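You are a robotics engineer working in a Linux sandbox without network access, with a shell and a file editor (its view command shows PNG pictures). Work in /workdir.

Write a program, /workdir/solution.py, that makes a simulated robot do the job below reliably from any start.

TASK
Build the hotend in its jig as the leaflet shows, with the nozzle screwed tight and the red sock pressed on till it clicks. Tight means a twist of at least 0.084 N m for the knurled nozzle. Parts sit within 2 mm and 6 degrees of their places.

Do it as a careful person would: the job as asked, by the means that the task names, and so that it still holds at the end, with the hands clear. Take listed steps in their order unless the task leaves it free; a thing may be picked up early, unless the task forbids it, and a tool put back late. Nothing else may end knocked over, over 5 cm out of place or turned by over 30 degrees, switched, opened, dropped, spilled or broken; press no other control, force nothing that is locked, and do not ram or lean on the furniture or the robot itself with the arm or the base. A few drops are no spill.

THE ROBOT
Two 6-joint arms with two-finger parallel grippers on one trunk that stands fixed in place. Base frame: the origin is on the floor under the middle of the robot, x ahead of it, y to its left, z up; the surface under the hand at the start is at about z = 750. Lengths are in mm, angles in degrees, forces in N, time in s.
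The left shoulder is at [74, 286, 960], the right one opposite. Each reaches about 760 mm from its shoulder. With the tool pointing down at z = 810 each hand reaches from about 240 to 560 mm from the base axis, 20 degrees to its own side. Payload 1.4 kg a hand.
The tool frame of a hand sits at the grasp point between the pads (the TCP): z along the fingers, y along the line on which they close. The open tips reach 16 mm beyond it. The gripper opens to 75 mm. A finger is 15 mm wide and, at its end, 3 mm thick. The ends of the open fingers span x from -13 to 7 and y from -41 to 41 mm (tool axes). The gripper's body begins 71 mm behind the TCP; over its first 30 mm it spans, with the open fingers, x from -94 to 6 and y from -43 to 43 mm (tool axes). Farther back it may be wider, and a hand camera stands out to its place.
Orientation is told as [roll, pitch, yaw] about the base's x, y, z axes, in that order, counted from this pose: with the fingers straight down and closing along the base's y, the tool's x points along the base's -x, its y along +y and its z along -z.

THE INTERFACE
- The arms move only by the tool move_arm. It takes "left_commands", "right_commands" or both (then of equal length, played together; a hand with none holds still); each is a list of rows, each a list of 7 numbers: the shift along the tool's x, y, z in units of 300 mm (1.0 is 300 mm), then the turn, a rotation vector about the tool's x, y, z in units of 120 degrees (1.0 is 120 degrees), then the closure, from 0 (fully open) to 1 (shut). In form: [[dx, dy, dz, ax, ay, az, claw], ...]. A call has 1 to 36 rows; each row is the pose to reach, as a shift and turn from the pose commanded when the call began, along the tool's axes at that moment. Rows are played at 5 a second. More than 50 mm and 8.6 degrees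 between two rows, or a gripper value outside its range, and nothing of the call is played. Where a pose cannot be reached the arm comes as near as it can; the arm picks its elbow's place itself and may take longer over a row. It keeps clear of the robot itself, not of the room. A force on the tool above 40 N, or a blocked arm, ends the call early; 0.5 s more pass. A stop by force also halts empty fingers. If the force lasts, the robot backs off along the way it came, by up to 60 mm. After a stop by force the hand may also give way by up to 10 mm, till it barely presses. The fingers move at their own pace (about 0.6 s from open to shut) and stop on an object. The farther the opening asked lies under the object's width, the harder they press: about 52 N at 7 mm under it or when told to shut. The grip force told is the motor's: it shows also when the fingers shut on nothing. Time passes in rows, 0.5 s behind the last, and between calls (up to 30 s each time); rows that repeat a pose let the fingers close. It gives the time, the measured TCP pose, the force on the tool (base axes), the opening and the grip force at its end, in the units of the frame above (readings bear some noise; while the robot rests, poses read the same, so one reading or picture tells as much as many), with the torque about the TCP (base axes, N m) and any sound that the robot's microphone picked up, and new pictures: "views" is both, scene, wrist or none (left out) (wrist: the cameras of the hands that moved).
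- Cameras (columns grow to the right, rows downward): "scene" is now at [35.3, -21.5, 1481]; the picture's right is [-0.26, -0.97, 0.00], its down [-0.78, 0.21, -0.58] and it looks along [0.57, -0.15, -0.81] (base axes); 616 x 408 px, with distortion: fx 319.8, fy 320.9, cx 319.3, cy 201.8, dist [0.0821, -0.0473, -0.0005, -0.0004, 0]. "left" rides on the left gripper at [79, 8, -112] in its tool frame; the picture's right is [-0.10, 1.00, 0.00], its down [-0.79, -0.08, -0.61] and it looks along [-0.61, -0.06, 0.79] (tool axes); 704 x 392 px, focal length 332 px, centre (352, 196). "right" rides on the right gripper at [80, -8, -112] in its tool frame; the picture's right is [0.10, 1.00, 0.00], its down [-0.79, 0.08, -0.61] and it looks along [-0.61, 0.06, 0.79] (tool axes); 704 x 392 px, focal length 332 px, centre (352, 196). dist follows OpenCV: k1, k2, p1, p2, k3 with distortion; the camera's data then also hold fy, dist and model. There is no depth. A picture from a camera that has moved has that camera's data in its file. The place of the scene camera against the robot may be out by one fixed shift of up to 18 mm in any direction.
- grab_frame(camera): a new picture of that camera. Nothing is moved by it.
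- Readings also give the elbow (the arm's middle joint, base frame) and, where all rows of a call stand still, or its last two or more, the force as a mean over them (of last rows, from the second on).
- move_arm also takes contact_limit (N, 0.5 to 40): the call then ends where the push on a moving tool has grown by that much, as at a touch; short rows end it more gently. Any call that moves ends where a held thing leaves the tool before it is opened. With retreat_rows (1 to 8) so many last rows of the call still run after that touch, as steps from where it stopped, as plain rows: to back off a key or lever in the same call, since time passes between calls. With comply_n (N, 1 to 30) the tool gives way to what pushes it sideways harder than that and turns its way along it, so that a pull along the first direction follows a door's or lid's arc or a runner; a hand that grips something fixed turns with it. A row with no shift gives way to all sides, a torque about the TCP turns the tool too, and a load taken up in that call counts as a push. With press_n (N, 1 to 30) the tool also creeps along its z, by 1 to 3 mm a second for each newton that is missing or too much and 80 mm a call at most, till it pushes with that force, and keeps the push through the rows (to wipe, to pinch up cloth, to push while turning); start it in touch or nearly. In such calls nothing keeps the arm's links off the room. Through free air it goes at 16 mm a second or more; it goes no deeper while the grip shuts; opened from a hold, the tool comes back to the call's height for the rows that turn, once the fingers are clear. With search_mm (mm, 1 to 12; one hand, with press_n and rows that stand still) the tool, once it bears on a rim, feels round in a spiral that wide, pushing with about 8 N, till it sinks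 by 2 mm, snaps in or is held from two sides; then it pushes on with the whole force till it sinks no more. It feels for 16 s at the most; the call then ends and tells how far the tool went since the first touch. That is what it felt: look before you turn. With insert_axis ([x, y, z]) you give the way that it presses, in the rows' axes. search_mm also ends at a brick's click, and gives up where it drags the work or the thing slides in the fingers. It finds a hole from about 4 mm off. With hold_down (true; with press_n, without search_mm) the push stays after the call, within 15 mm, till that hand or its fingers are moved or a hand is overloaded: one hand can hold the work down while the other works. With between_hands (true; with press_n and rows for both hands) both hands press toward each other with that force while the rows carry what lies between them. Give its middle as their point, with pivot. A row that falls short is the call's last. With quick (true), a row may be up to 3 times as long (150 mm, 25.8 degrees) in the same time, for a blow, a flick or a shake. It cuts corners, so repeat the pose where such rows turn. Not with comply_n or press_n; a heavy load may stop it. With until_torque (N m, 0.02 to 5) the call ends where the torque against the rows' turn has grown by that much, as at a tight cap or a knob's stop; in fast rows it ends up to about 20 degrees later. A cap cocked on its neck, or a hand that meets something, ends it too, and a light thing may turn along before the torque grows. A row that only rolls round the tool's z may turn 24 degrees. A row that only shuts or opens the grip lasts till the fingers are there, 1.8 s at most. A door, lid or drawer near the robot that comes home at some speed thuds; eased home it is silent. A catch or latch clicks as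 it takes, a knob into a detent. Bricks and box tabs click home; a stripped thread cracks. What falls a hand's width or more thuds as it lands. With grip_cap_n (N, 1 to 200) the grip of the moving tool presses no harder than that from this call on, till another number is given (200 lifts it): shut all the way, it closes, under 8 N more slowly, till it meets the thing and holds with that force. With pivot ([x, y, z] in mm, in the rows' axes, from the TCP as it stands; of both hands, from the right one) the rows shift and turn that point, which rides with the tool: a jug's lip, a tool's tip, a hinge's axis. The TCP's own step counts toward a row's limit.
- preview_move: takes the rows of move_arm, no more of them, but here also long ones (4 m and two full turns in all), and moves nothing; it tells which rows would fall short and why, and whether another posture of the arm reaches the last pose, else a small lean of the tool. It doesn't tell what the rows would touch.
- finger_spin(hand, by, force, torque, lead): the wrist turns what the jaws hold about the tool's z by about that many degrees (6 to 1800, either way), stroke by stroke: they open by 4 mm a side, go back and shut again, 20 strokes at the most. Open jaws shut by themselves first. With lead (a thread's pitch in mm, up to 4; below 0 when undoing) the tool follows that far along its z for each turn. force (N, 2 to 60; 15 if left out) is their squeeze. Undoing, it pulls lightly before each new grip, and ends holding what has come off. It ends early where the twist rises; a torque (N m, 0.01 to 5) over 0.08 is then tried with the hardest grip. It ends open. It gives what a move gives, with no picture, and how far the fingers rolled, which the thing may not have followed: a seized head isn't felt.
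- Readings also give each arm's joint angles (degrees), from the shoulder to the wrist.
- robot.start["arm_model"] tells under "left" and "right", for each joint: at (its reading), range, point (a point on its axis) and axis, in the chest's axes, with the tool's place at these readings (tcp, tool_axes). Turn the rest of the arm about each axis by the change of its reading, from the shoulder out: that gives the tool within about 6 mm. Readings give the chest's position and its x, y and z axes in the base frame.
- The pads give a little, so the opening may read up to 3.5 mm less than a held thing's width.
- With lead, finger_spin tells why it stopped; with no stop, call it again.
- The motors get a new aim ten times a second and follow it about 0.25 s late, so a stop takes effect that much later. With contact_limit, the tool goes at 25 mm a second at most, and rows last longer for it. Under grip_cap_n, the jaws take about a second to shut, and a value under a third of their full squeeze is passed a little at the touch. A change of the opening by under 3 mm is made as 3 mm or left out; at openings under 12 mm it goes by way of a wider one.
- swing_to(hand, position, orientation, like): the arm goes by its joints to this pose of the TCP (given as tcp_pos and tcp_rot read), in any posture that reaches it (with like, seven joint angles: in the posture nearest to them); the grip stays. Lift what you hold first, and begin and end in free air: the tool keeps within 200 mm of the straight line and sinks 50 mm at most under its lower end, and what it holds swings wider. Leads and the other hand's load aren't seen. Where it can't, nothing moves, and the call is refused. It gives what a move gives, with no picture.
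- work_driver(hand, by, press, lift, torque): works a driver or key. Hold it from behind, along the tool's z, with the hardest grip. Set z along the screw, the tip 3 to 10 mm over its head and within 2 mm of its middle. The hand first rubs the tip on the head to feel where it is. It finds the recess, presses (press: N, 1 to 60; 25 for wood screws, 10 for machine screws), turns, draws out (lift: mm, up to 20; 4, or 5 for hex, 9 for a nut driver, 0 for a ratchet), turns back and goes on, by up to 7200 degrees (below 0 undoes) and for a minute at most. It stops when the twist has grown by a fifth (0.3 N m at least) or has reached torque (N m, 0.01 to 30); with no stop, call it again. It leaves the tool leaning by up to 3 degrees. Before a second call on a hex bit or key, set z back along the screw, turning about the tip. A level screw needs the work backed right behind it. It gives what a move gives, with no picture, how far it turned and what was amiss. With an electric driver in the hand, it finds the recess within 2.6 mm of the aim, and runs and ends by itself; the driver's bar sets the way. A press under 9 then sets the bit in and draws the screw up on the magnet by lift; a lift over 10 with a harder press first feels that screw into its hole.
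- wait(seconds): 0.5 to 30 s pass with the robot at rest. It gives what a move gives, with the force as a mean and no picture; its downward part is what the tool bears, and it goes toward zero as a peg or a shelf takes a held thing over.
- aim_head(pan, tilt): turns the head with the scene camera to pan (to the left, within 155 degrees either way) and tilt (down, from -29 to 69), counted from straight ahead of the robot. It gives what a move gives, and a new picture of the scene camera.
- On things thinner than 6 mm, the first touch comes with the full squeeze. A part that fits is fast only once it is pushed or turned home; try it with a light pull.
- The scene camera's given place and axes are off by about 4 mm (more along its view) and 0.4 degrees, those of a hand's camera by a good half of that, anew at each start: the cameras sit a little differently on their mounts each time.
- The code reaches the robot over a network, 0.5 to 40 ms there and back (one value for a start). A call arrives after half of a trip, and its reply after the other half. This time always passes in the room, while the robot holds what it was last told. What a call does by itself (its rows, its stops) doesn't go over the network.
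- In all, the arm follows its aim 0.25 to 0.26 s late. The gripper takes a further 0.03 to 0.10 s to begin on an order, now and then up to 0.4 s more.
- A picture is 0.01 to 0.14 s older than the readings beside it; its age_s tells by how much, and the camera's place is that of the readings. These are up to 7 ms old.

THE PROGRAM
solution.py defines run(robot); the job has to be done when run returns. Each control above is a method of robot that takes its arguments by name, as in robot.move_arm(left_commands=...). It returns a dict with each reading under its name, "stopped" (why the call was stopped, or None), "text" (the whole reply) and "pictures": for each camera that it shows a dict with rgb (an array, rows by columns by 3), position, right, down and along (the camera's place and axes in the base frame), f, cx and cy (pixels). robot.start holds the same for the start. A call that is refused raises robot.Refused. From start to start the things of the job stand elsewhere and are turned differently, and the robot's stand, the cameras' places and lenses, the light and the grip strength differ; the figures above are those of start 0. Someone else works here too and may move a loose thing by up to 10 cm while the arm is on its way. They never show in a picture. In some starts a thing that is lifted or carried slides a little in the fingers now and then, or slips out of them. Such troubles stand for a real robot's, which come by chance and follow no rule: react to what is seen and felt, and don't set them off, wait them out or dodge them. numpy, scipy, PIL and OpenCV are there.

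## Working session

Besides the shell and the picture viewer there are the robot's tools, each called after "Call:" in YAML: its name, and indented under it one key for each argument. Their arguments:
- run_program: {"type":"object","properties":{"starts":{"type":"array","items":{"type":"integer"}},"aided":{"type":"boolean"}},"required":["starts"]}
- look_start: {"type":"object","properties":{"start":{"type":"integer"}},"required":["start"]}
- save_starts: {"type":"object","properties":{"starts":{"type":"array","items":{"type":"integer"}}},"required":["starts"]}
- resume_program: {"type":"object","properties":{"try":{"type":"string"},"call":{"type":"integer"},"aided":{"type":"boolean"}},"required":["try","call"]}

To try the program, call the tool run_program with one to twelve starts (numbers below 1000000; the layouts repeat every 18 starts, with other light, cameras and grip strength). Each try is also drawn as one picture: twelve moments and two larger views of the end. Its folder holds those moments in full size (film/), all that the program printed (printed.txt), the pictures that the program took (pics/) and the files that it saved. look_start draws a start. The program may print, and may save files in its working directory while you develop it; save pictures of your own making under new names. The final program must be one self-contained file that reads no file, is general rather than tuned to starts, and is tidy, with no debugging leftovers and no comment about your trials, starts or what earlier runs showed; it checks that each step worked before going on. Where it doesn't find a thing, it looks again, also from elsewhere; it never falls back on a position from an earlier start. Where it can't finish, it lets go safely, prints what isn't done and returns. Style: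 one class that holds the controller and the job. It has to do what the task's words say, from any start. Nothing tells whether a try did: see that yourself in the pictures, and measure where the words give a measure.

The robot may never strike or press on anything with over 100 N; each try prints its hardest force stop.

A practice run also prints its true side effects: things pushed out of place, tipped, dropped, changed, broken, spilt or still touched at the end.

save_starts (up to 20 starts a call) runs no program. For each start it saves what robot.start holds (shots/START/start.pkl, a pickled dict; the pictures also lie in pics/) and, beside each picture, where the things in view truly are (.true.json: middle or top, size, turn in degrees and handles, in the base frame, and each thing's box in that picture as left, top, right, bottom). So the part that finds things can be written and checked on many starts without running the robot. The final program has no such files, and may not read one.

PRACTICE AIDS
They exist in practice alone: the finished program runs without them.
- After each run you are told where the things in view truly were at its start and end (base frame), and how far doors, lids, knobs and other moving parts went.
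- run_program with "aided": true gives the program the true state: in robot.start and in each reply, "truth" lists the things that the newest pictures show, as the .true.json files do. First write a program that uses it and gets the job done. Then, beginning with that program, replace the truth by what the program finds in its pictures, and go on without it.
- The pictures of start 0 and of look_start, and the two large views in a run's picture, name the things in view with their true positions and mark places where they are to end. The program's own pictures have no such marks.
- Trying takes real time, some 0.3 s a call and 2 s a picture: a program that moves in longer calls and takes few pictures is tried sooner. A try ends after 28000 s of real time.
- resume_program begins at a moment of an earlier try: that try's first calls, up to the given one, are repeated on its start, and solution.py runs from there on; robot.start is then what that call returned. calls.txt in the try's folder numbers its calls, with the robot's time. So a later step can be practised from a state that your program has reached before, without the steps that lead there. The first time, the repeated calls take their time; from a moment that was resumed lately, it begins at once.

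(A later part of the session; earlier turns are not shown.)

```bash
cd /workdir; sed -n 1,420p src/g_job.py
```

```text
from f_plan import *

FLIGHT = BENCH + 130
OTHER = {'left': 'right', 'right': 'left'}
PINCH = np.array([-2.0, 0.0, 11.0])
THREAD_PITCH = 1.0
# The job is given up after so much effort (1 a step, 5 a step that fails) or time (s).
MOST_EFFORT, MOST_TIME = 120, 3600
# A held part is always seen from the same side, so that the error in its distance does not average out.
HELD_DEPTH_ERROR = 3.5
# The twists (N m) that end a stroke: while the nozzle is run down, tightened and tested.
TWISTS = (0.12, 0.3, 0.11)
# How far behind and beside its aim a part is set down, try after try, and whether it is slid in at a cant.
PECKS = ((0, 0, False), (0, 0, True), (1, 0, False), (0, 1, True), (0, -1, True), (-1, 0, False), (2, 0, True),
         (0.5, 1.5, False), (0.5, -1.5, False), (-2, 0, True))


class Trouble(Exception):
    """A step that did not work out."""


class Assembler:
    """The controller and the job: it finds the parts with the hand cameras and builds the hotend from them."""

    def __init__(self, robot):
        self.robot, start = robot, robot.start
        self.stands = {hand: frame(np.array(start['arm_model'][hand]['point'][0]) * [1, 1, 0] + start['chest position'])
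                       for hand in SIDES}
        self.belief = Belief(self.stands)
        self.turned, self.tight, self.clicked, self.fumbles, self.letdowns = 0, False, False, [], []
        self.note(start)
        self.aim, self.claw, self.white = dict(self.belief.joints), dict.fromkeys(SIDES, 0.0), {}
        self.trust, self.station, self.surveyed = dict.fromkeys(LOOKS, LOST), X * 400, False
        self.hand, self.grasp, self.take_anew, self.unchecked = 'left', None, False, None
        for hand in SIDES:
            picture = start['pictures'][hand]
            axes = Rotation.from_matrix(np.array([picture[axis] for axis in ('right', 'down', 'along')]).T).as_matrix()
            mount = inverse(self.reading(hand)) @ frame(picture['position'], axes)
            self.belief.put((hand, 'camera'), mount, spread(1.3, 1.3, 3.5, 0.2, 0.2, 0.2, mount[:3, :3]), hand)
            self.white[hand] = np.median(picture['rgb'][20:120].reshape(-1, 3), 0)

    # ---- What is known ----

    def reading(self, hand):
        turned = Rotation.from_euler('xyz', self.reply[hand + '_tcp_rot'], degrees=True).as_matrix()
        return frame(self.reply[hand + '_tcp_pos'], turned @ DOWN)

    def width(self, hand):
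        return self.reply[hand + '_width']

    def note(self, reply):
        """Take in the readings of a reply, and notice if the sock clicks or the held part is gone."""
        self.reply, name = reply, self.held()
        self.clicked |= self.tight and any(sound in str(reply.get('heard')) for sound in ('snap', 'click'))
        for hand in SIDES:
            self.belief.arm_read(hand, solve(hand, inverse(self.stands[hand]) @ self.reading(hand)))
        if not name or self.width(self.hand) > 3:
            return
        if np.linalg.norm(self.astray(name)) < 6:
            self.take_as_seated(name)
        else:
            self.belief.put(name, upright([*self.centre(name)[:2], BENCH]), spread(*[5] * 6))
            self.trust[name] = LOST

    def take_as_seated(self, name):
        """Believe, till that is checked, that a part has dropped into its seat."""
        part, self.unchecked = PARTS[name], name
        self.belief.put(name, frame(part.seat + Z * part.proud), spread(*[0.3] * 6), part.support)

    def held(self):
        return next((name for name in PARTS if self.belief.parents.get(name) in SIDES), None)

    def seated(self):
        return [name for name, part in PARTS.items() if self.belief.parents.get(name) == part.support]

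    def known(self, *without):
        return [name for name in LOOKS if self.trust[name] >= SURE and name not in without]

    def centre(self, name):
        return apply(self.belief.pose(name), LOOKS[name].centre)

    def seat_of(self, name):
        return self.belief.pose(PARTS[name].support) @ frame(PARTS[name].seat)

    def height(self, name):
        """How far a part is above its seat."""
        return (inverse(self.seat_of(name)) @ self.belief.pose(name))[2, 3]

    def astray(self, name):
        """How far a part is beside its seat."""
        return offset(self.belief.pose(name), self.seat_of(name))[:3] * [1, 1, 0]

    def terrain(self, *without):
        return Terrain({name: self.belief.pose(name) for name in SHAPES if name not in without
                        and (self.trust[name] > LIKELY or name in FLOORS and name in self.belief.values)}, self.station)

    # ---- Moving ----

    def moved(self, hand, aim, reply, may_stop=False):
        """Take in the reply to a move, and make sure that the move went through with what the hand held."""
        name = self.held()
        self.note(reply)
        self.aim[hand] = self.belief.joints[hand] if reply['stopped'] else aim
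        self.belief.flex[hand] = (self.belief.joints[hand] - self.aim[hand]) * FLEX
        if name != self.held():
            raise Trouble(f'the {name} slipped out of the fingers')
        if reply['stopped'] and not may_stop:
            raise Trouble(f'the arm was stopped: {reply["stopped"]}')

    def play(self, hand, aims, width=None, **options):
        """Send joint aims as rows, with more rows between those that lie far apart."""
        if width is not None:
            self.claw[hand] = float(np.clip(1 - width / OPENING, 0, 1))
        path = [self.aim[hand]]
        for aim in aims:
            step = offset(links(hand, aim)[0], links(hand, path[-1])[0])
            count = int(max(np.linalg.norm(step[:3]) / 30, np.linalg.norm(step[3:]) / (7 * DEGREE))) + 1
            path += list(np.linspace(path[-1], aim, count + 1)[1:])
        for first in range(1, len(path), 36):
            batch, start = path[first:first + 36], inverse(links(hand, self.aim[hand])[0])
            steps = [start @ links(hand, aim)[0] for aim in batch]
            rows = [[*map(float, np.r_[step[:3, 3] / 300, np.degrees(rotvec(step[:3, :3])) / 120]), self.claw[hand]]
                    for step in steps]
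            reply = self.robot.move_arm(**{hand + '_commands': rows}, views='none', **options)
            self.moved(hand, batch[-1], reply, 'until_torque' in options)
            if reply['stopped']:
                return

    def aims_along(self, hand, poses):
        """Joint aims that lead the tool through true poses, each joint led by its lag and slack."""
        place, aim, aims = self.belief.joints[hand] + self.belief.slack[hand], self.aim[hand], []
        for pose in poses:
            wanted = self.belief.joints_for(hand, pose)
            way, sign = np.abs(wanted - place), np.sign(wanted - place)
            moves, led = way > 0.07 * DEGREE, wanted + sign * (SLACK + lag(wanted, sign > 0))
            led += sign * np.clip(sign * (aim - led) + 0.7 * way, 0, WIND_UP)
            aim = np.clip(np.where(moves, led, aim), *JOINT_RANGE)
            place = np.where(moves, wanted, place)
            aims.append(aim)
        return aims

    def follow(self, hand, poses, width=None, push=0.0, **options):
        """Lead the tool through true poses, its fingertips pushing down with a force."""
        aims = [aim + give(hand, aim, apply(links(hand, aim)[0], PINCH), -Z * push) for aim in self.aims_along(hand, poses)]
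        self.play(hand, aims + aims[-1:], width, **options)

    def line(self, hand, goal, pace=12.0, width=None):
        """Lead the tool straight to a true pose, by `pace` mm a row."""
        here = self.belief.pose(hand)
        way = offset(goal, here)
        count = int(np.clip(max(np.linalg.norm(way[:3]), np.linalg.norm(way[3:]) * 150) / pace + 1, 1, 24))
        self.follow(hand, [nudged(here, way * k / count) for k in range(1, count + 1)], width)

    def lift(self, hand, height):
        self.line(hand, shifted(self.belief.pose(hand), Z * height), 6)

    def settle(self, hand, goal, tolerance, tries=4):
        """Lead the tool to a pose, and make up for what it falls short. Tells whether nothing held it up."""
        above = np.inf
        for _ in range(tries):
            self.line(hand, goal, 8)
            miss = offset(self.belief.pose(hand), goal)[:3]
            if np.linalg.norm(miss * [1, 1, 0.6]) < tolerance or miss[2] > max(3.5, above - 1):
                break
            above = miss[2]
        return miss[2] < 3.5

    def grip(self, hand, width, **options):
        self.play(hand, [self.aim[hand]] * 2, width, **options)

    def relax(self, hand):
        """Bring the aim to where the arm is, so that it presses on nothing."""
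        self.play(hand, [self.belief.joints[hand]] * 2)

    def swing(self, hand, goal):
        """Go to a true pose by the joints, through free air."""
        aim = np.clip(self.belief.joints_for(hand, goal), *JOINT_RANGE)
        pose = self.stands[hand] @ links(hand, aim)[0]
        turned = Rotation.from_matrix(pose[:3, :3] @ DOWN).as_euler('xyz', degrees=True)
        self.moved(hand, aim, self.robot.swing_to(hand=hand, position=pose[:3, 3].tolist(), orientation=turned.tolist(),
                                                  like=np.insert(np.degrees(aim), 2, 0).tolist()))

    def raised(self, hand, pose, height):
        """A pose lifted by so much and, where that is high, drawn back a little to stay in reach."""
        inward = unit((self.stands[hand] - pose)[:3, 3] * [1, 1, 0])
        return shifted(pose, Z * height + inward * 0.35 * max(height - 30, 0))

    def aloft(self, hand, pose):
        """The pose from which the tool comes down to a given one: over all the parts, and in front of all the gear."""
        pose = self.raised(hand, pose, max(FLIGHT - pose[2, 3], 0))
        body = hull(hand, pose[None], self.belief.joints_for(hand, pose)[None])[0]
        return shifted(pose, -X * overreach(self.station, np.r_[body, apply(pose, BACKS)]))

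    def route(self, hand, start, goal, splits=2):
        """The poses to swing through so that the hand sags no lower and bulges no farther ahead than at the ends."""
        joints = np.linspace(*solve(hand, inverse(self.stands[hand]) @ np.array([start, goal])), 13)
        poses = np.array([self.stands[hand] @ links(hand, each)[0] for each in joints])
        faults = np.c_[overreach(self.station, hull(hand, poses, joints)), -poses[:, 2, 3]]
        faults = np.maximum(faults - faults[[0, -1]].max(0), 0)
        k = (faults @ [1, 0.4]).argmax()
        if not splits or faults[k] @ [1, 0.4] < 4:
            return [goal]
        via = shifted(poses[k], [-1.3 * faults[k, 0] - 15, 0, 1.3 * faults[k, 1]])
        return self.route(hand, start, via, splits - 1) + self.route(hand, via, goal, splits - 1)

    def fly(self, hand, goal):
        """Rise, and swing to a high pose."""
        here = self.belief.pose(hand)
        if np.linalg.norm(offset(above := self.aloft(hand, here), here)) > 10:
            self.line(hand, above, 25)
        for pose in self.route(hand, self.belief.pose(hand), goal):
            self.swing(hand, pose)

    def park(self, hand):
        rest = hand_pose([240, -SIDES[hand] * 420, 960], -SIDES[hand] * 33)
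        if np.linalg.norm(offset(rest, self.belief.pose(hand))[:3]) > 40:
            self.fly(hand, rest)

    def travel(self, hand, goal, width=None):
        """Bring the tool to a pose, passing over all that stands on the bench, with the other arm out of the way."""
        self.park(OTHER[hand])
        self.hand = hand
        self.fly(hand, self.aloft(hand, goal))
        self.line(hand, goal, 20, width)

    # ---- Seeing ----

    def look(self):
        hand = self.hand
        view = View(self.robot.grab_frame(camera=hand)['pictures'][hand], self.white[hand])
        view.camera, view.fingers = (hand, 'camera'), fingers(self.width(hand))
        return view

    def calibrate(self, hand):
        """Find where a hand's camera truly sits, from the fingers as it sees them at three openings."""
        self.hand, views = hand, []
        for width in (OPENING, 35, 0):
            self.grip(hand, width)
            views.append(self.look())
        expected, _, covariance = self.belief.relative(hand, (hand, 'camera'))
        self.belief.learn(hand, (hand, 'camera'), *match_fingers(views, expected, covariance))

    def view_of(self, target, distance, aside, hands=SIDES, lean=15):
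        """A picture of a point from about that far and that side, by the hand that gets there best; or None."""
        terrain, choices = self.terrain(self.held()), []
        pitches, beyond, shares = lattice(np.arange(-lean, -56, -5), [0, 30, 60], [0, 0.5, 1]).T
        for hand in [self.hand] if self.held() else hands:
            outward, eye = (target - self.stands[hand][:3, 3])[:2], self.belief.values[hand, 'camera'][:3, 3]
            yaws = aside + shares * np.degrees(np.arctan2(*outward[::-1]))
            poses = np.array([hand_pose(target, yaw, pitch) @ frame(-eye - turn(Y, -20) @ Z * (distance + more))
                              for yaw, pitch, more in zip(yaws, pitches, beyond)])
            costs = self.costs(terrain, hand, poses) + beyond / 30 + shares
            choices.append((costs.min() + 0.5 * (hand != self.hand) + np.hypot(*outward) / 120, hand, poses[costs.argmin()]))
        cost, hand, pose = min(choices, key=lambda choice: choice[0])
        if cost < 12:
            self.travel(hand, pose, None if self.held() else 0)
            return self.look()
        return None

    def shapes_in(self, view, names):
        """The fingers and the named things, as shapes with their poses against the camera."""
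        camera = inverse(self.belief.pose(view.camera))
        return [(shape, camera @ self.belief.pose(key))
                for shape, key in [(view.fingers, self.hand), *[(SHAPES[name], name) for name in names]]]

    def unrest(self, name):
        """The covariances of how far a thing may drift between two looks, and of how far a jolt may take it."""
        parent, value = self.belief.parents[name], self.belief.values[name]
        pivot = PINCH - value[:3, 3] if parent in SIDES else value[:3, :3] @ LOOKS[name].centre
        if name in FLOORS:
            sizes = (0.15, 0.15, 0, 0, 0, 0.15), (6, 6, 0, 0, 0, 5)
        elif parent in SIDES:
            sizes = (0.2, 0.05, 0.2, 0.1, 0.5, 0.1), (3, 0.2, 3, 1.5, 10, 1.5)
        else:
            sizes = ((0.05, 0.05, 0, 0, 0, 0), (2, 2, 4, 7, 7, 3)) if parent else ([0.1] * 6, (4, 4, 1, 5, 5, 10))
        return [about(pivot, spread(*size)) for size in sizes]

    def shape_of(self, name):
        """A thing's shape; that of the soft sock is squashed while the fingers hold it."""
        if name == self.held() == 'sock':
            return Shape(*SHAPES[name].skins_at(np.diag([1, min((self.width(self.hand) + 0.5) / self.grasp.width, 1), 1, 1])))
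        return SHAPES[name]

    def learn(self, view, name, fit, steady=False):
        """Take in a fit, the less so the weaker it is; the tray's round rim shows no sharp edges. A fit that comes as
        a surprise tells of a jolt or, if the thing is held steady by its seat, is wrong."""
        weight = np.clip((fit.score - LOOKS[name].least) / 0.4, 0.3, 1) ** 2 / (25 if name == 'tray' else 1)
        expected, _, covariance = self.belief.relative(name, view.camera)
        miss, noise, ray = offset(fit.seen, expected), np.linalg.inv(fit.evidence * weight), np.r_[unit(fit.seen[:3, 3]), 0 * Z]
        if name == self.held():
            noise += np.outer(ray, ray) * HELD_DEPTH_ERROR ** 2
        if miss @ np.linalg.solve(covariance + noise, miss) > 25:
            if steady:
                return
            self.belief.loosen(name, self.unrest(name)[1])
            if name == 'jig':
                self.belief.doubt_arm(self.hand)
        self.belief.learn(name, view.camera, fit.seen, np.linalg.inv(noise))
        if name in PARTS and not self.belief.parents[name]:
            self.ground(name)

    def floor(self, points):
        """The height of what lies under points: the bench, the tray's floor or the jig's base."""
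        tops = [(np.abs(apply(inverse(self.belief.pose(name)), points)[..., :2]) < FLOORS[name][:2]).all(-1) * FLOORS[name][2]
                for name in self.known(*PARTS)]
        return BENCH + np.max([0 * points[..., 0], *tops], 0)

    def ground(self, name):
        """Learn from the fact that a loose part, unless it lies among the gear, touches the floor with a corner."""
        pose = self.belief.pose(name)
        corners = apply(pose, SHAPES[name].corners)
        gaps = corners[:, 2] - self.floor(corners)
        if abs(gaps.min()) < 8 and self.odds(name, corners).min() > 0.8:
            rise = np.r_[Z, np.cross(corners[gaps.argmin()] - pose[:3, 3], Z)]
            self.belief.learn(name, None, shifted(pose, -Z * gaps.min()), np.outer(rise, rise) / 0.5 ** 2)

    def track(self, view, name, in_doubt=False):
        """Look for a thing where it is expected, or where a jolt may have taken it, and learn from what is seen.
        Gives the fit's score above the least, or None where too little of the thing is in sight to tell."""
        (drift, jolt), steady = self.unrest(name), name in self.seated() and not in_doubt
        self.belief.loosen(name, drift)
        expected, jacobian, covariance = self.belief.relative(name, view.camera)
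        if (distance := np.linalg.norm(expected[:3, 3])) > reach_of_sight(name):
            return None
        shape, others, own = self.shape_of(name), self.shapes_in(view, self.known(name)), jacobian[:, self.belief.slot(name)]
        fit, least = match(view, shape, expected, covariance, others), LOOKS[name].least
        if fit.share and (in_doubt or fit.score < 2.6 and not steady):
            wide = match(view, shape, expected, covariance + own @ jolt @ own.T + spread(2, 2, 2, 1, 1, 1), others, 60)
            fit = wide if wide.score > max(fit.score + 0.1, least + 0.25, 2) else fit
        if fit.score > least:
            self.learn(view, name, fit, steady)
        return fit.score - least if fit.score > least or fit.share > 0.45 and distance < CLOSE else None

    def missing(self, view, *names):
        """Track things in a view. True where some of them should show in it, and none does."""
        scores = [score for name in dict.fromkeys(names) if (score := self.track(view, name)) is not None]
        return bool(scores) and max(scores) < -0.1

    def odds(self, name, places):
        """How likely a thing is to be at these places: most so on the tray, least so among the gear behind it."""
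        if name == 'tray':
            return np.interp(places[..., 0], [560, 640], [1, 0])
        x, y = np.moveaxis(places[..., :2] - self.station[:2], -1, 0)
        free = np.interp(x, [58, 72, 130, 135], [1, 0.6, 0.5, 0])
        for near, _, right, left, top in GEAR:
            free = free * ((top < 20) | (x < near + 10) | (y < right) | (y > left))
        on_tray = (np.abs(apply(inverse(self.belief.pose('tray')), places)[..., :2]) < FLOORS['tray'][:2]).all(-1)
        return np.where(on_tray, 1.0 if name in PARTS else 0.2, free * (0.85 if name in PARTS else 1))

    def merit(self, name, fit, rest):
        """The trust that a fit deserves, given where and how it has the thing lie."""
        centre = apply(rest, LOOKS[name].centre)
        odds, stands = self.odds(name, centre), name == 'nozzle' and rest[2, 2] > 0.9
        if not odds or stands and np.linalg.norm(apply(self.belief.pose('tray'), NOZZLE_HOLDER) - centre) > 11:
            return LOST
        toppled = name != 'nozzle' and rest[2, 2] < 0.8
        letdowns = sum(other == name and np.linalg.norm(place - centre) < 30 for other, place in self.letdowns)
        return fit.score - LOOKS[name].par - 0.5 * (1 - odds) - 0.15 * (toppled + min(letdowns, 2))

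    def spots(self, view, name, riders):
        """The places of a view at which to search for a thing: those of its colour, and where it was last."""
        places = patches(view, name, self.shapes_in(view, self.known(name, *FLOORS, *riders)), self.odds(name, AREA))
        if name in self.belief.values and np.linalg.norm(apply(view.room, self.centre(name))) < reach_of_sight(name):
            places.append(self.centre(name))
        return places

    def seek(self, view, name, places=None):
        """Search a view for a thing (the jig with all that sits in it), everywhere or about some places. Take up the
        best fit if it deserves more trust than the thing has, and tell whether it does."""
        view.room, _, view.doubt = self.belief.relative(None, view.camera)
        riders = self.seated() if name == 'jig' else []
        shape = Shape(*SHAPES[name].skins, *[skin for part in riders
                                             for skin in SHAPES[part].skins_at(self.belief.relative(part, name)[0])])
        floor = self.floor if name in PARTS else lambda point: BENCH

        others, best = self.shapes_in(view, self.known(name, *riders)), (max(self.trust[name] + 0.08, LIKELY), None, None)
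        room, nod = view.room, 1.3 * np.sqrt(view.doubt[3, 3]) / DEGREE
        for tilt in (0, -nod, nod) if name in FLOORS and nod > 2 else (0,):
            view.room = frame(rotation=turn(X, tilt)) @ room
            for place in places or self.spots(view, name, riders):
                fits = [(self.merit(name, fit, rest), fit, rest) for fit, rest in search(view, name, shape, place, others, floor)]
                best = max([best, *fits], key=lambda each: each[0])
                if best[0] > CERTAIN:
                    break
        trust, fit, rest = best
        if fit:
            # The fan's faces look alike: its label is on the one that faces the front of the tray at first.
            if name == 'fan' and rest[:3, 1] @ self.belief.pose(name if name in self.belief.values else 'tray')[:3, 1] < 0:
                rest, fit = rest @ upright(0 * Z, 180), fit._replace(seen=fit.seen @ upright(0 * Z, 180))
            self.belief.put(name, rest, rest_spread(name, rest, 30, 30))
            self.learn(view, name, fit)
            self.trust[name] = trust
        return bool(fit)

    def scan(self, view, names):
        """Check that loose things still are where they were, and search the view for those that aren't certain."""
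        for name in names:
            if self.belief.parents.get(name) or name != 'tray' and self.trust['tray'] < SURE:
                continue
            if self.trust[name] >= SURE and self.missing(view, name, *(self.seated() if name == 'jig' else [])):
                self.trust[name] = LOST
            if self.trust[name] < CERTAIN:
                self.seek(view, name)
            if not self.surveyed and self.trust['tray'] >= SURE:
                self.station = self.centre('tray')

    def survey(self):
        """Have each hand find its camera's place and look over the bench, then look closer at the tray's ends."""
        for hand in SIDES:
            self.park(hand)
            self.calibrate(hand)
            if view := self.view_of(np.array([465, -120 * SIDES[hand], BENCH]), 380, 0, [hand]):
                self.scan(view, FLOORS)
        for name in FLOORS:
            if self.trust[name] < SURE:
                self.find(name)
        for along in (-100, 100):
            if view := self.view_of(apply(self.belief.pose('tray'), X * along), 230, 0):
                self.scan(view, LOOKS)
        self.surveyed = True
```

```bash
cd /workdir; sed -n 421,820p src/g_job.py
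```

```text
    def lookouts(self, name):
        """Points at which to look for a thing, the likeliest first, each with a distance and a side."""
        near = 330 if name in FLOORS else 230
        if name in self.belief.values:
            yield from ((self.centre(name), near, aside) for aside in (0, 35, -35))
        if name in FLOORS:
            yield from ((np.array([470, y, BENCH]), 380, 0) for y in ((60, -220) if name == 'tray' else (-220, 60)))
        else:
            yield from ((apply(self.belief.pose('tray'), X * along), near, aside) for aside in (30, -30) for along in (-110, 110))
        last = self.centre(name) if name in self.belief.values else self.station
        points = sorted(lattice([480, 330], range(-400, 351, 150), [BENCH]), key=lambda point: np.linalg.norm(point - last))
        yield from ((point, near, aside) for aside in (0, 30) for point in points)

    def find(self, name):
        """Look from one place after another till a thing is found."""
        self.trust[name] = LOST
        for count, lookout in enumerate(list(self.lookouts(name))):
            if view := self.view_of(*lookout):
                self.scan(view, FLOORS if name in FLOORS else LOOKS)
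            if self.trust[name] >= SURE or count >= 5 and self.trust[name] > LIKELY:
                self.trust[name] = max(self.trust[name], SURE)
                return
        self.letdowns = []
        raise Trouble(f'the {name} is nowhere to be seen')

    def distrust(self, name):
        """Have a part searched for anew, with less faith in the place at which it seemed to be."""
        self.trust[name] = LOST
        self.letdowns.append((name, self.centre(name)))

    def inspect(self, name):
        """Look closely at a loose part from several sides, till two views running agree on how it lies."""
        agreed = misses = 0
        for aside in (-30, 30, 0, -60, 60, -15, 15):
            if not (view := self.view_of(self.centre(name), 205, aside)):
                continue
            self.scan(view, [other for other in LOOKS if other != name])
            if min(self.trust[floor] for floor in FLOORS) < SURE:
                raise Trouble('the tray or the jig is not where it was')
            score = self.track(view, name) or LOST
            self.trust[name] = score + LOOKS[name].least - LOOKS[name].par
            if self.seek(view, name, [self.centre(name)] if score > 0 else None):
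                agreed = 1
            elif score > 0:
                agreed += 1
            else:
                misses += 1
            if agreed == 2:
                self.trust[name] = max(self.trust[name], SURE)
                return
            if misses == 2:
                break
        self.distrust(name)
        raise Trouble(f'the {name} is not where it seemed to be')

    def check_jig(self, view, *names):
        """Track the jig and some parts in it, and make sure that it still stands where it did. Gives what isn't seen."""
        scores = {name: self.track(view, name) for name in dict.fromkeys(('jig', *self.seated()[1:2], *names))}
        unseen = [name for name, score in scores.items() if score is not None and score < -0.1]
        if unseen and all(score is None or name in unseen for name, score in scores.items()):
            self.trust['jig'] = LOST
            raise Trouble('the jig is not where it was')
        return unseen

    def recheck(self):
        """Have the topmost part checked once more, after something went wrong above it."""
        self.unchecked = self.seated()[-1] if self.seated() and not self.clicked else None

    def confirm(self, name):
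        """Make sure that a part sits in its place. Views from several sides each tell yes or no, till two agree."""
        part, sits, lies = PARTS[name], 0, []
        meant = frame(part.seat + Z * np.clip(self.height(name), 0, part.proud))
        for aside in (None, -30, 30, 0):
            if view := self.look() if aside is None else self.view_of(self.centre(name), 205, aside, lean=30):
                self.check_jig(view, part.support)
                self.belief.loosen(name, spread(0.4, 0.4, 2, 1, 1, 1))
                score, off = self.track(view, name, True), offset(self.belief.values[name], meant)
                if (score or 0) > 0 and np.linalg.norm(off[:3] / [1.8, 1.8, 1.8 + part.proud]) < 1 and np.linalg.norm(off[3:5]) < 5 * DEGREE:
                    sits += 1
                elif score is not None:
                    lies.append((score, self.belief.pose(name)))
                self.belief.put(name, meant, spread(0.3, 0.3, 0.2, 0.3, 0.3, 0.7), part.support)
            if 2 in (sits, len(lies)):
                break
        self.unchecked = None
        if sits <= len(lies):
            pose = max(lies, key=lambda each: each[0], default=(0, self.belief.pose(name)))[1]
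            self.belief.put(name, pose, rest_spread(name, pose, 2, 4))
            self.turned, self.tight = (0, False) if name == 'nozzle' else (self.turned, self.tight)
            if not self.turned:
                self.recheck()
            raise Trouble(f'the {name} does not sit in its place')

    # ---- Planning ----

    def costs(self, terrain, hand, poses, widths=0.0, gaps=0.0):
        """The price of each tool pose, counting the reach to it and to a hover above it, and grasps that failed there."""
        costs, usable = np.full(len(poses), np.inf), np.flatnonzero((poses[:, 2, 2] < -0.25) & (np.abs(poses[:, 2, 1]) < 0.6))
        joints, hover = (self.belief.joints_for(hand, poses[usable] + np.outer([0, 0, rise, 0], [0, 0, 0, 1])) for rise in (0, 30))
        room = np.minimum(leeway(joints), leeway(hover) + 1)
        usable, joints, hover, room = (each[room > 1.5] for each in (usable, joints, hover, room))
        if len(usable):
            poses, widths, gaps = (each[usable] for each in (poses, *np.broadcast_arrays(widths, gaps, costs)[:2]))
            lean = np.degrees(np.arctan2(poses[:, 2, 0], -poses[:, 2, 2]))
            stretch = 0.08 / np.sin((hover[:, 2] - STRAIGHT) / 2) ** 2
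            fumbled = sum(3 * np.exp(-np.square((poses - fumble)[:, :3] / [0.6, 0.6, 0.6, 8]).sum((1, 2))) for fumble in self.fumbles)
            costs[usable] = (terrain.cost(hand, poses, joints, widths, gaps) + 5 / room + stretch + fumbled
                             + ((lean + 10) / 40) ** 2 + (poses[:, 2, 1] / 0.2) ** 2)
        return costs

    def options(self, terrain, name, grasps, pose):
        """For each hand and grasp, the lowest price of holding a part at a pose, and the tool pose that has it."""
        poses = ways_round(name, pose)[None] @ np.array([grasp.pose for grasp in grasps])[:, None]
        widths, gaps = np.repeat([(grasp.width, grasp.gap) for grasp in grasps], poses.shape[1], 0).T
        costs = np.array([self.costs(terrain, hand, poses.reshape(-1, 4, 4), widths, gaps).reshape(poses.shape[:2]) for hand in SIDES])
        return costs.min(2), poses[np.arange(len(grasps)), costs.argmin(2)]

    def plan(self, name):
        """The next move of a part on its way to its seat: hand, grasp, tool poses at both ends, and the stage on
        which it is put down (None for the seat)."""
        grasps, terrain = grasps_of(name), self.terrain(name)
        if self.held():
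            grasps.insert(0, self.grasp._replace(pose=inverse(self.belief.values[name])))
        own = np.array([3 + grasp.cost for grasp in grasps])
        start, takes = self.options(terrain, name, grasps, self.belief.pose(name))
        if self.held():
            start[:] = np.inf
            start[list(SIDES).index(self.hand), 0] = 0
        places = [shifted(self.seat_of(name), Z * PARTS[name].short)]
        onward = np.array([np.inf if self.take_anew or name != self.undone()[0] else 0])
        costs, puts = (each[None] for each in self.options(terrain, name, grasps, places[0]))
        if (start + own + costs).min() + onward[0] > 9:
            stages, risks = zip(*stages_of(name, terrain))
            places += stages
            costs, puts = (np.array(each) for each in zip(*[self.options(terrain, name, grasps, shifted(place, Z * 2 * bool(k)))
                                                             for k, place in enumerate(places)]))
            hops = np.array([(costs + own + each).min((1, 2)) for each in costs[1:]])
            direct = np.r_[0, hops[:, 0] + risks]
            onward = np.r_[onward, np.minimum((hops + direct).min(1), 100) + risks]
        total = start + own + costs + onward[:, None, None]
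        place, side, k = np.unravel_index(total.argmin(), total.shape)
        if not total.min() < (200 if self.held() else 55):
            if not self.held():
                self.distrust(name)
            raise Trouble(f'no grasp of the {name} is in reach')
        self.total = total.min(), start[side, k], costs[place, side, k], onward[place]  # DEV
        return list(SIDES)[side], grasps[k], takes[side, k], puts[place, side, k], places[place] if place else None

    def tool_for(self, name, place, near):
        """The tool pose that has the held part at a place, the way round that comes nearest to a given pose."""
        poses = ways_round(name, place) @ inverse(self.belief.values[name])
        return poses[np.einsum('kij,ij->k', poses[:, :3, :3], near[:3, :3]).argmax()]

    def at_knurl(self, yaw, pitch):
        knurl = apply(self.belief.pose('nozzle'), PARTS['nozzle'].grips[0][2])
        return hand_pose(knurl - Z * 0.1 * pitch, yaw, pitch) @ frame([1, 0, -13.5])

    def stroke(self):
        """The hand, its lean and the yaws of the best clockwise stroke round the nozzle."""
        terrain, yaws, choices = self.terrain('nozzle', 'core', 'ring'), np.arange(200, -201, -6), []
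        for hand in SIDES:
            for pitch in range(0, -41, -5):
                poses = np.array([self.at_knurl(yaw, pitch) for yaw in yaws])
                costs = self.costs(terrain, hand, poses, 12.6, 9.4)
                for count in range(8, 31, 2):
                    worst = sliding_window_view(costs, count).max(1)
                    choices.append((worst.min() + 60 / count - pitch / 8, hand, pitch, yaws[worst.argmin():][:count]))
        cost, *best = min(choices, key=lambda choice: choice[0])
        if not cost < 25:
            raise Trouble('the nozzle is out of reach')
        return best

    # ---- The steps of the job ----

    def pick(self, name):
        """Take up a loose part, with a grasp that gets it on its way to its seat."""
        self.inspect(name)
        self.take_anew = False
        hand, self.grasp, take, _, _ = self.plan(name)
        hold = inverse(self.belief.pose(name)) @ take
        self.travel(hand, self.raised(hand, take, 55), self.grasp.width + self.grasp.gap)
        for height, tolerance in ((18, 1.2), (0, 0.8)):
            view = self.look()
            self.track(view, 'tray')
            if self.missing(view, name):
                raise Trouble(f'the {name} is not where it was')
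            clear = self.settle(hand, shifted(self.belief.pose(name) @ hold, Z * height), tolerance, 2 if height else 4)
        if clear:
            self.grip(hand, 0, grip_cap_n=PARTS[name].squeeze)
        if not (clear and (-10 if name == 'sock' else -3) < self.width(hand) - self.grasp.width < 1):
            self.fumbles.append(self.belief.pose(name) @ hold)
            if self.width(hand) < 3:
                self.distrust(name)
            raise Trouble(f'the fingers did not close on the {name} as meant')
        reached = inverse(self.belief.pose(name) @ hold) @ self.belief.pose(hand)
        value = inverse(self.grasp.pose @ frame(reached[:3, 3] * [1, 0, 1], turn(Y, np.degrees(rotvec(reached[:3, :3])[1]))))
        self.belief.put(name, value, about(PINCH - value[:3, 3], spread(1.2, 0.3, 1.2, 1, 3, 1)), hand)
        self.relax(hand)
        self.lift(hand, 30)
        self.take_anew = self.missing(self.look(), name)

    def deliver(self, name):
        """Bring the held part to its seat or, where it has to be taken anew for that, to the free bench."""
        hand, _, _, put, stage = self.plan(name)
        if stage is None:
            self.insert(name, hand, put)
            self.relax(hand)
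            self.take_as_seated(name)
        else:
            self.travel(hand, self.tool_for(name, shifted(stage, Z * 35), put))
            self.track(self.look(), name)
            self.settle(hand, self.tool_for(name, shifted(stage, Z * 4), put), 1.5)
            self.line(hand, self.tool_for(name, shifted(stage, -Z * 2), put), 2)
            self.relax(hand)
            self.belief.put(name, stage, rest_spread(name, stage, 2, 5))
            if self.take_anew and not self.turned:
                self.recheck()
        self.grip(hand, self.grasp.width + min(self.grasp.gap, 10))
        self.lift(hand, 25)

    def insert(self, name, hand, put):
        """Lower the held part into its seat. Where it bears on a rim, lift it, aim anew and feel for the gap."""
        part, joints = PARTS[name], self.belief.joints_for(hand, put)
        slide = drift(hand, joints, apply(links(hand, joints)[0], PINCH))
        ahead, left = unit(slide), np.cross(Z, unit(slide))

        def at(height, back=0.0, aside=0.0, cant=0.0):
            shift = Z * height + left * aside - ahead * back
            return self.tool_for(name, nudged(self.seat_of(name), np.r_[shift, left * cant * DEGREE]), put)

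        def look_again(slip):
            self.belief.loosen(name, self.unrest(name)[0] * slip ** 2)
            view = self.look()
            if part.support in self.check_jig(view, part.support) and slip > 2 and part.support in self.seated()[-1:]:
                self.recheck()
                raise Trouble(f'the {part.support} is not seen in its place')
            unseen, shift = self.missing(view, name), offset(inverse(self.belief.values[name]), self.grasp.pose)
            if unseen and slip > 2 or np.linalg.norm(shift[:3]) > 10 or np.linalg.norm(shift[3:]) > 20 * DEGREE:
                self.take_anew = True
                raise Trouble(f'the {name} has shifted in the fingers')

        level, misses, behind = part.entry, 0, min(np.linalg.norm(slide), 1) * 0.6
        self.travel(hand, at(level + 30))
        look_again(4)
        self.settle(hand, at(level + 5), 1.2, 2)
        look_again(1)
        self.settle(hand, at(level + 3, behind), 0.8)
        may_cant = part.cant and leeway(self.belief.joints_for(hand, at(level + 3, 0, 0, part.cant))) > 1
        while misses < len(PECKS):
            low, (back, aside, canted) = max(level - 6, part.short - 4), PECKS[misses]
            if canted := canted and may_cant and level > part.entry - 1:
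                start, end = (back + 3, aside, part.cant), (back - 5, aside, part.cant)
                sweep = [*np.linspace(start, end, 7)[1:], *np.linspace(end, [0, 0, 0], 5)]
            else:
                start = (back + behind, aside)
                sweep = [(start[0], aside + 4 * np.sin(k * np.pi / 3)) for k in range(1, 7) if misses]
            if misses:
                self.relax(hand)
                self.settle(hand, at(level + 3, *start), 0.8, 3)
            if not canted and self.height(name) > level + 1:
                self.follow(hand, [at(height, *start) for height in np.linspace(self.height(name), level - 3, 4)[1:]])
            if canted or self.astray(name) @ ahead + start[0] < 3 or self.height(name) < level - 1.5:
                self.follow(hand, [at(height, *start) for height in np.linspace(self.height(name), low, 4)[1:]]
                            + [at(low, *step) for step in sweep])
            if misses % 2 or self.height(name) < part.short + 1.2:
                look_again(2)
            if self.height(name) < part.short + (2.8 if misses and (part.entry > 6 or np.linalg.norm(self.astray(name)) < 1.3) else 1.2):
                return
            if self.height(name) < level - 2.2:
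                level, misses, behind = self.height(name), 0, 0.5
            else:
                misses, behind = misses + 1, behind if canted else np.clip((self.astray(name) @ ahead + start[0]) / 2, 0, 2.5)
        self.take_anew = True
        raise Trouble(f'the {name} does not go in')

    def screw(self):
        """Turn the nozzle by its knurl, stroke by stroke, till it is down and a stroke ends on the twist. Then give it
        a short firm turn, and test it: one more stroke has to end on the twist."""
        hand, pitch, yaws = self.stroke()
        yaw, firm = yaws[len(yaws) // 2], 0
        self.travel(hand, shifted(self.at_knurl(yaw, pitch), Z * 30), 22)
        for height in (12, 0):
            self.check_jig(self.look(), 'core', 'nozzle')
            self.settle(hand, shifted(self.at_knurl(yaw, pitch), Z * height), 1.0, 2)
        for _ in range(round(3200 / np.ptp(yaws)) + 3):
            self.follow(hand, [self.at_knurl(back, pitch) for back in yaws[yaws >= yaw - 3][::-1]])
            self.belief.loosen('nozzle', spread(0, 0, 0.3, 0, 0, 0))
            self.check_jig(self.look(), 'core', 'nozzle')
            self.settle(hand, self.at_knurl(yaws[0], pitch), 1.0, 2)
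            self.grip(hand, 0, grip_cap_n=48)
            if self.width(hand) < 9:
                self.recheck()
                raise Trouble('the fingers missed the knurl')
            self.follow(hand, [self.at_knurl(each, pitch) for each in (yaws[1:9] if firm == 1 else yaws[1:])], push=4,
                        until_torque=TWISTS[firm])
            stopped, heading = self.reply['stopped'], -self.belief.pose(hand)[:2, 0]
            yaw = yaws[0] - np.clip((yaws[0] + 30 - np.degrees(np.arctan2(*heading[::-1]))) % 360 - 30, 0, np.ptp(yaws))
            self.turned += max(yaws[0] - yaw, 60)
            sunk = np.clip(self.height('nozzle'), 0, (yaws[0] - yaw) / 360 * THREAD_PITCH)
            self.belief.values['nozzle'] = shifted(self.belief.values['nozzle'], -Z * sunk)
            down = self.height('nozzle') < 3.5 and self.turned / 360 * THREAD_PITCH > PARTS['nozzle'].proud - 1
            firm += bool(down and (stopped or firm == 1))
            self.relax(hand)
            self.grip(hand, 22)
            if firm == len(TWISTS):
                self.tight = True
                self.belief.values['nozzle'] = frame(PARTS['nozzle'].seat)
                self.lift(hand, 25)
                return
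        raise Trouble('the nozzle does not get tight')

    def press(self):
        """Press the sock on with the fingertips, harder and harder till it clicks."""
        top = Z * SHAPES['sock'].corners[:, 2].max()
        grasps = [Grasp(hand_pose(top, 0, pitch) @ frame([-5 if pitch else 1, 0, -16]), 12, 0, -pitch / 8)
                  for pitch in range(0, -41, -5)]
        costs, poses = self.options(self.terrain('sock', 'nozzle'), 'sock', grasps, self.belief.pose('sock'))
        side, k = np.unravel_index((costs + [grasp.cost for grasp in grasps]).argmin(), costs.shape)
        if not costs[side, k] < 25:
            raise Trouble('the sock is out of reach')
        hand, hold = list(SIDES)[side], inverse(self.belief.pose('sock')) @ poses[side, k]
        self.travel(hand, shifted(poses[side, k], Z * 25), 12)
        self.check_jig(self.look(), 'sock')
        self.settle(hand, shifted(self.belief.pose('sock') @ hold, Z * 3), 0.8)
        aim = self.aims_along(hand, [self.belief.pose('sock') @ hold])[0]
        newton = give(hand, aim, apply(links(hand, aim)[0], [-grasps[k].pose[0, 3], 0, 16]), -Z)
        for force in range(4, 45, 4):
            self.play(hand, [aim + newton * (force - less) for less in (3, 2, 1, 0, 0)])
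            if self.clicked:
                break
        self.play(hand, [aim + newton * less for less in np.linspace(force, 0, 8)])
        self.lift(hand, 25)
        if not self.clicked:
            self.recheck()
            raise Trouble('the sock does not click')

    def back_off(self):
        """Take the pressure off after a step that went wrong, and get the hand clear."""
        self.relax(self.hand)
        if not self.held():
            self.grip(self.hand, self.width(self.hand) + 10)
        if self.belief.pose(self.hand)[2, 3] < FLIGHT + 20:
            self.lift(self.hand, 45)

    def undone(self):
        """What is left of the job, in its order."""
        steps = [name for name in PARTS if name not in self.seated()]
        if not self.tight:
            steps.insert(len(steps) - ('sock' in steps), 'screw')
        return steps + ([] if self.clicked else ['press'])

    def advance(self):
        """Do the next thing that the job calls for."""
        step = self.held() or self.undone()[0]
        lost = [name for name in (*FLOORS, step) if self.trust.get(name, SURE) < SURE]
        if not self.surveyed:
            self.survey()
        elif lost:
            self.find(lost[0])
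        elif self.unchecked:
            self.confirm(self.unchecked)
        elif step in PARTS:
            (self.deliver if self.held() else self.pick)(step)
        else:
            (self.screw if step == 'screw' else self.press)()

    def attempt(self, action, *arguments):
        """Carry out an action, and tell whether it went through."""
        try:
            action(*arguments)
        except (Trouble, self.robot.Refused) as trouble:
            print(f'Setback: {trouble}')
            return False
        return True

    def build(self):
        effort = 0
        while self.undone() and effort < MOST_EFFORT and self.reply['time'] < MOST_TIME:
            effort += 1
            if not self.attempt(self.advance):
                effort += 4
                self.attempt(self.back_off)
        if self.held():
            self.take_anew = True
            self.attempt(self.deliver, self.held())
        for hand in SIDES:
            self.attempt(self.park, hand)
        names = {'screw': 'screwing the nozzle tight', 'press': 'pressing the sock on'}
        left = [names.get(step, f'fitting the {step}') for step in self.undone()]
        print('Not done: ' + ', '.join(left) if left else 'The hotend is built.')


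def run(robot):
    Assembler(robot).build()
```

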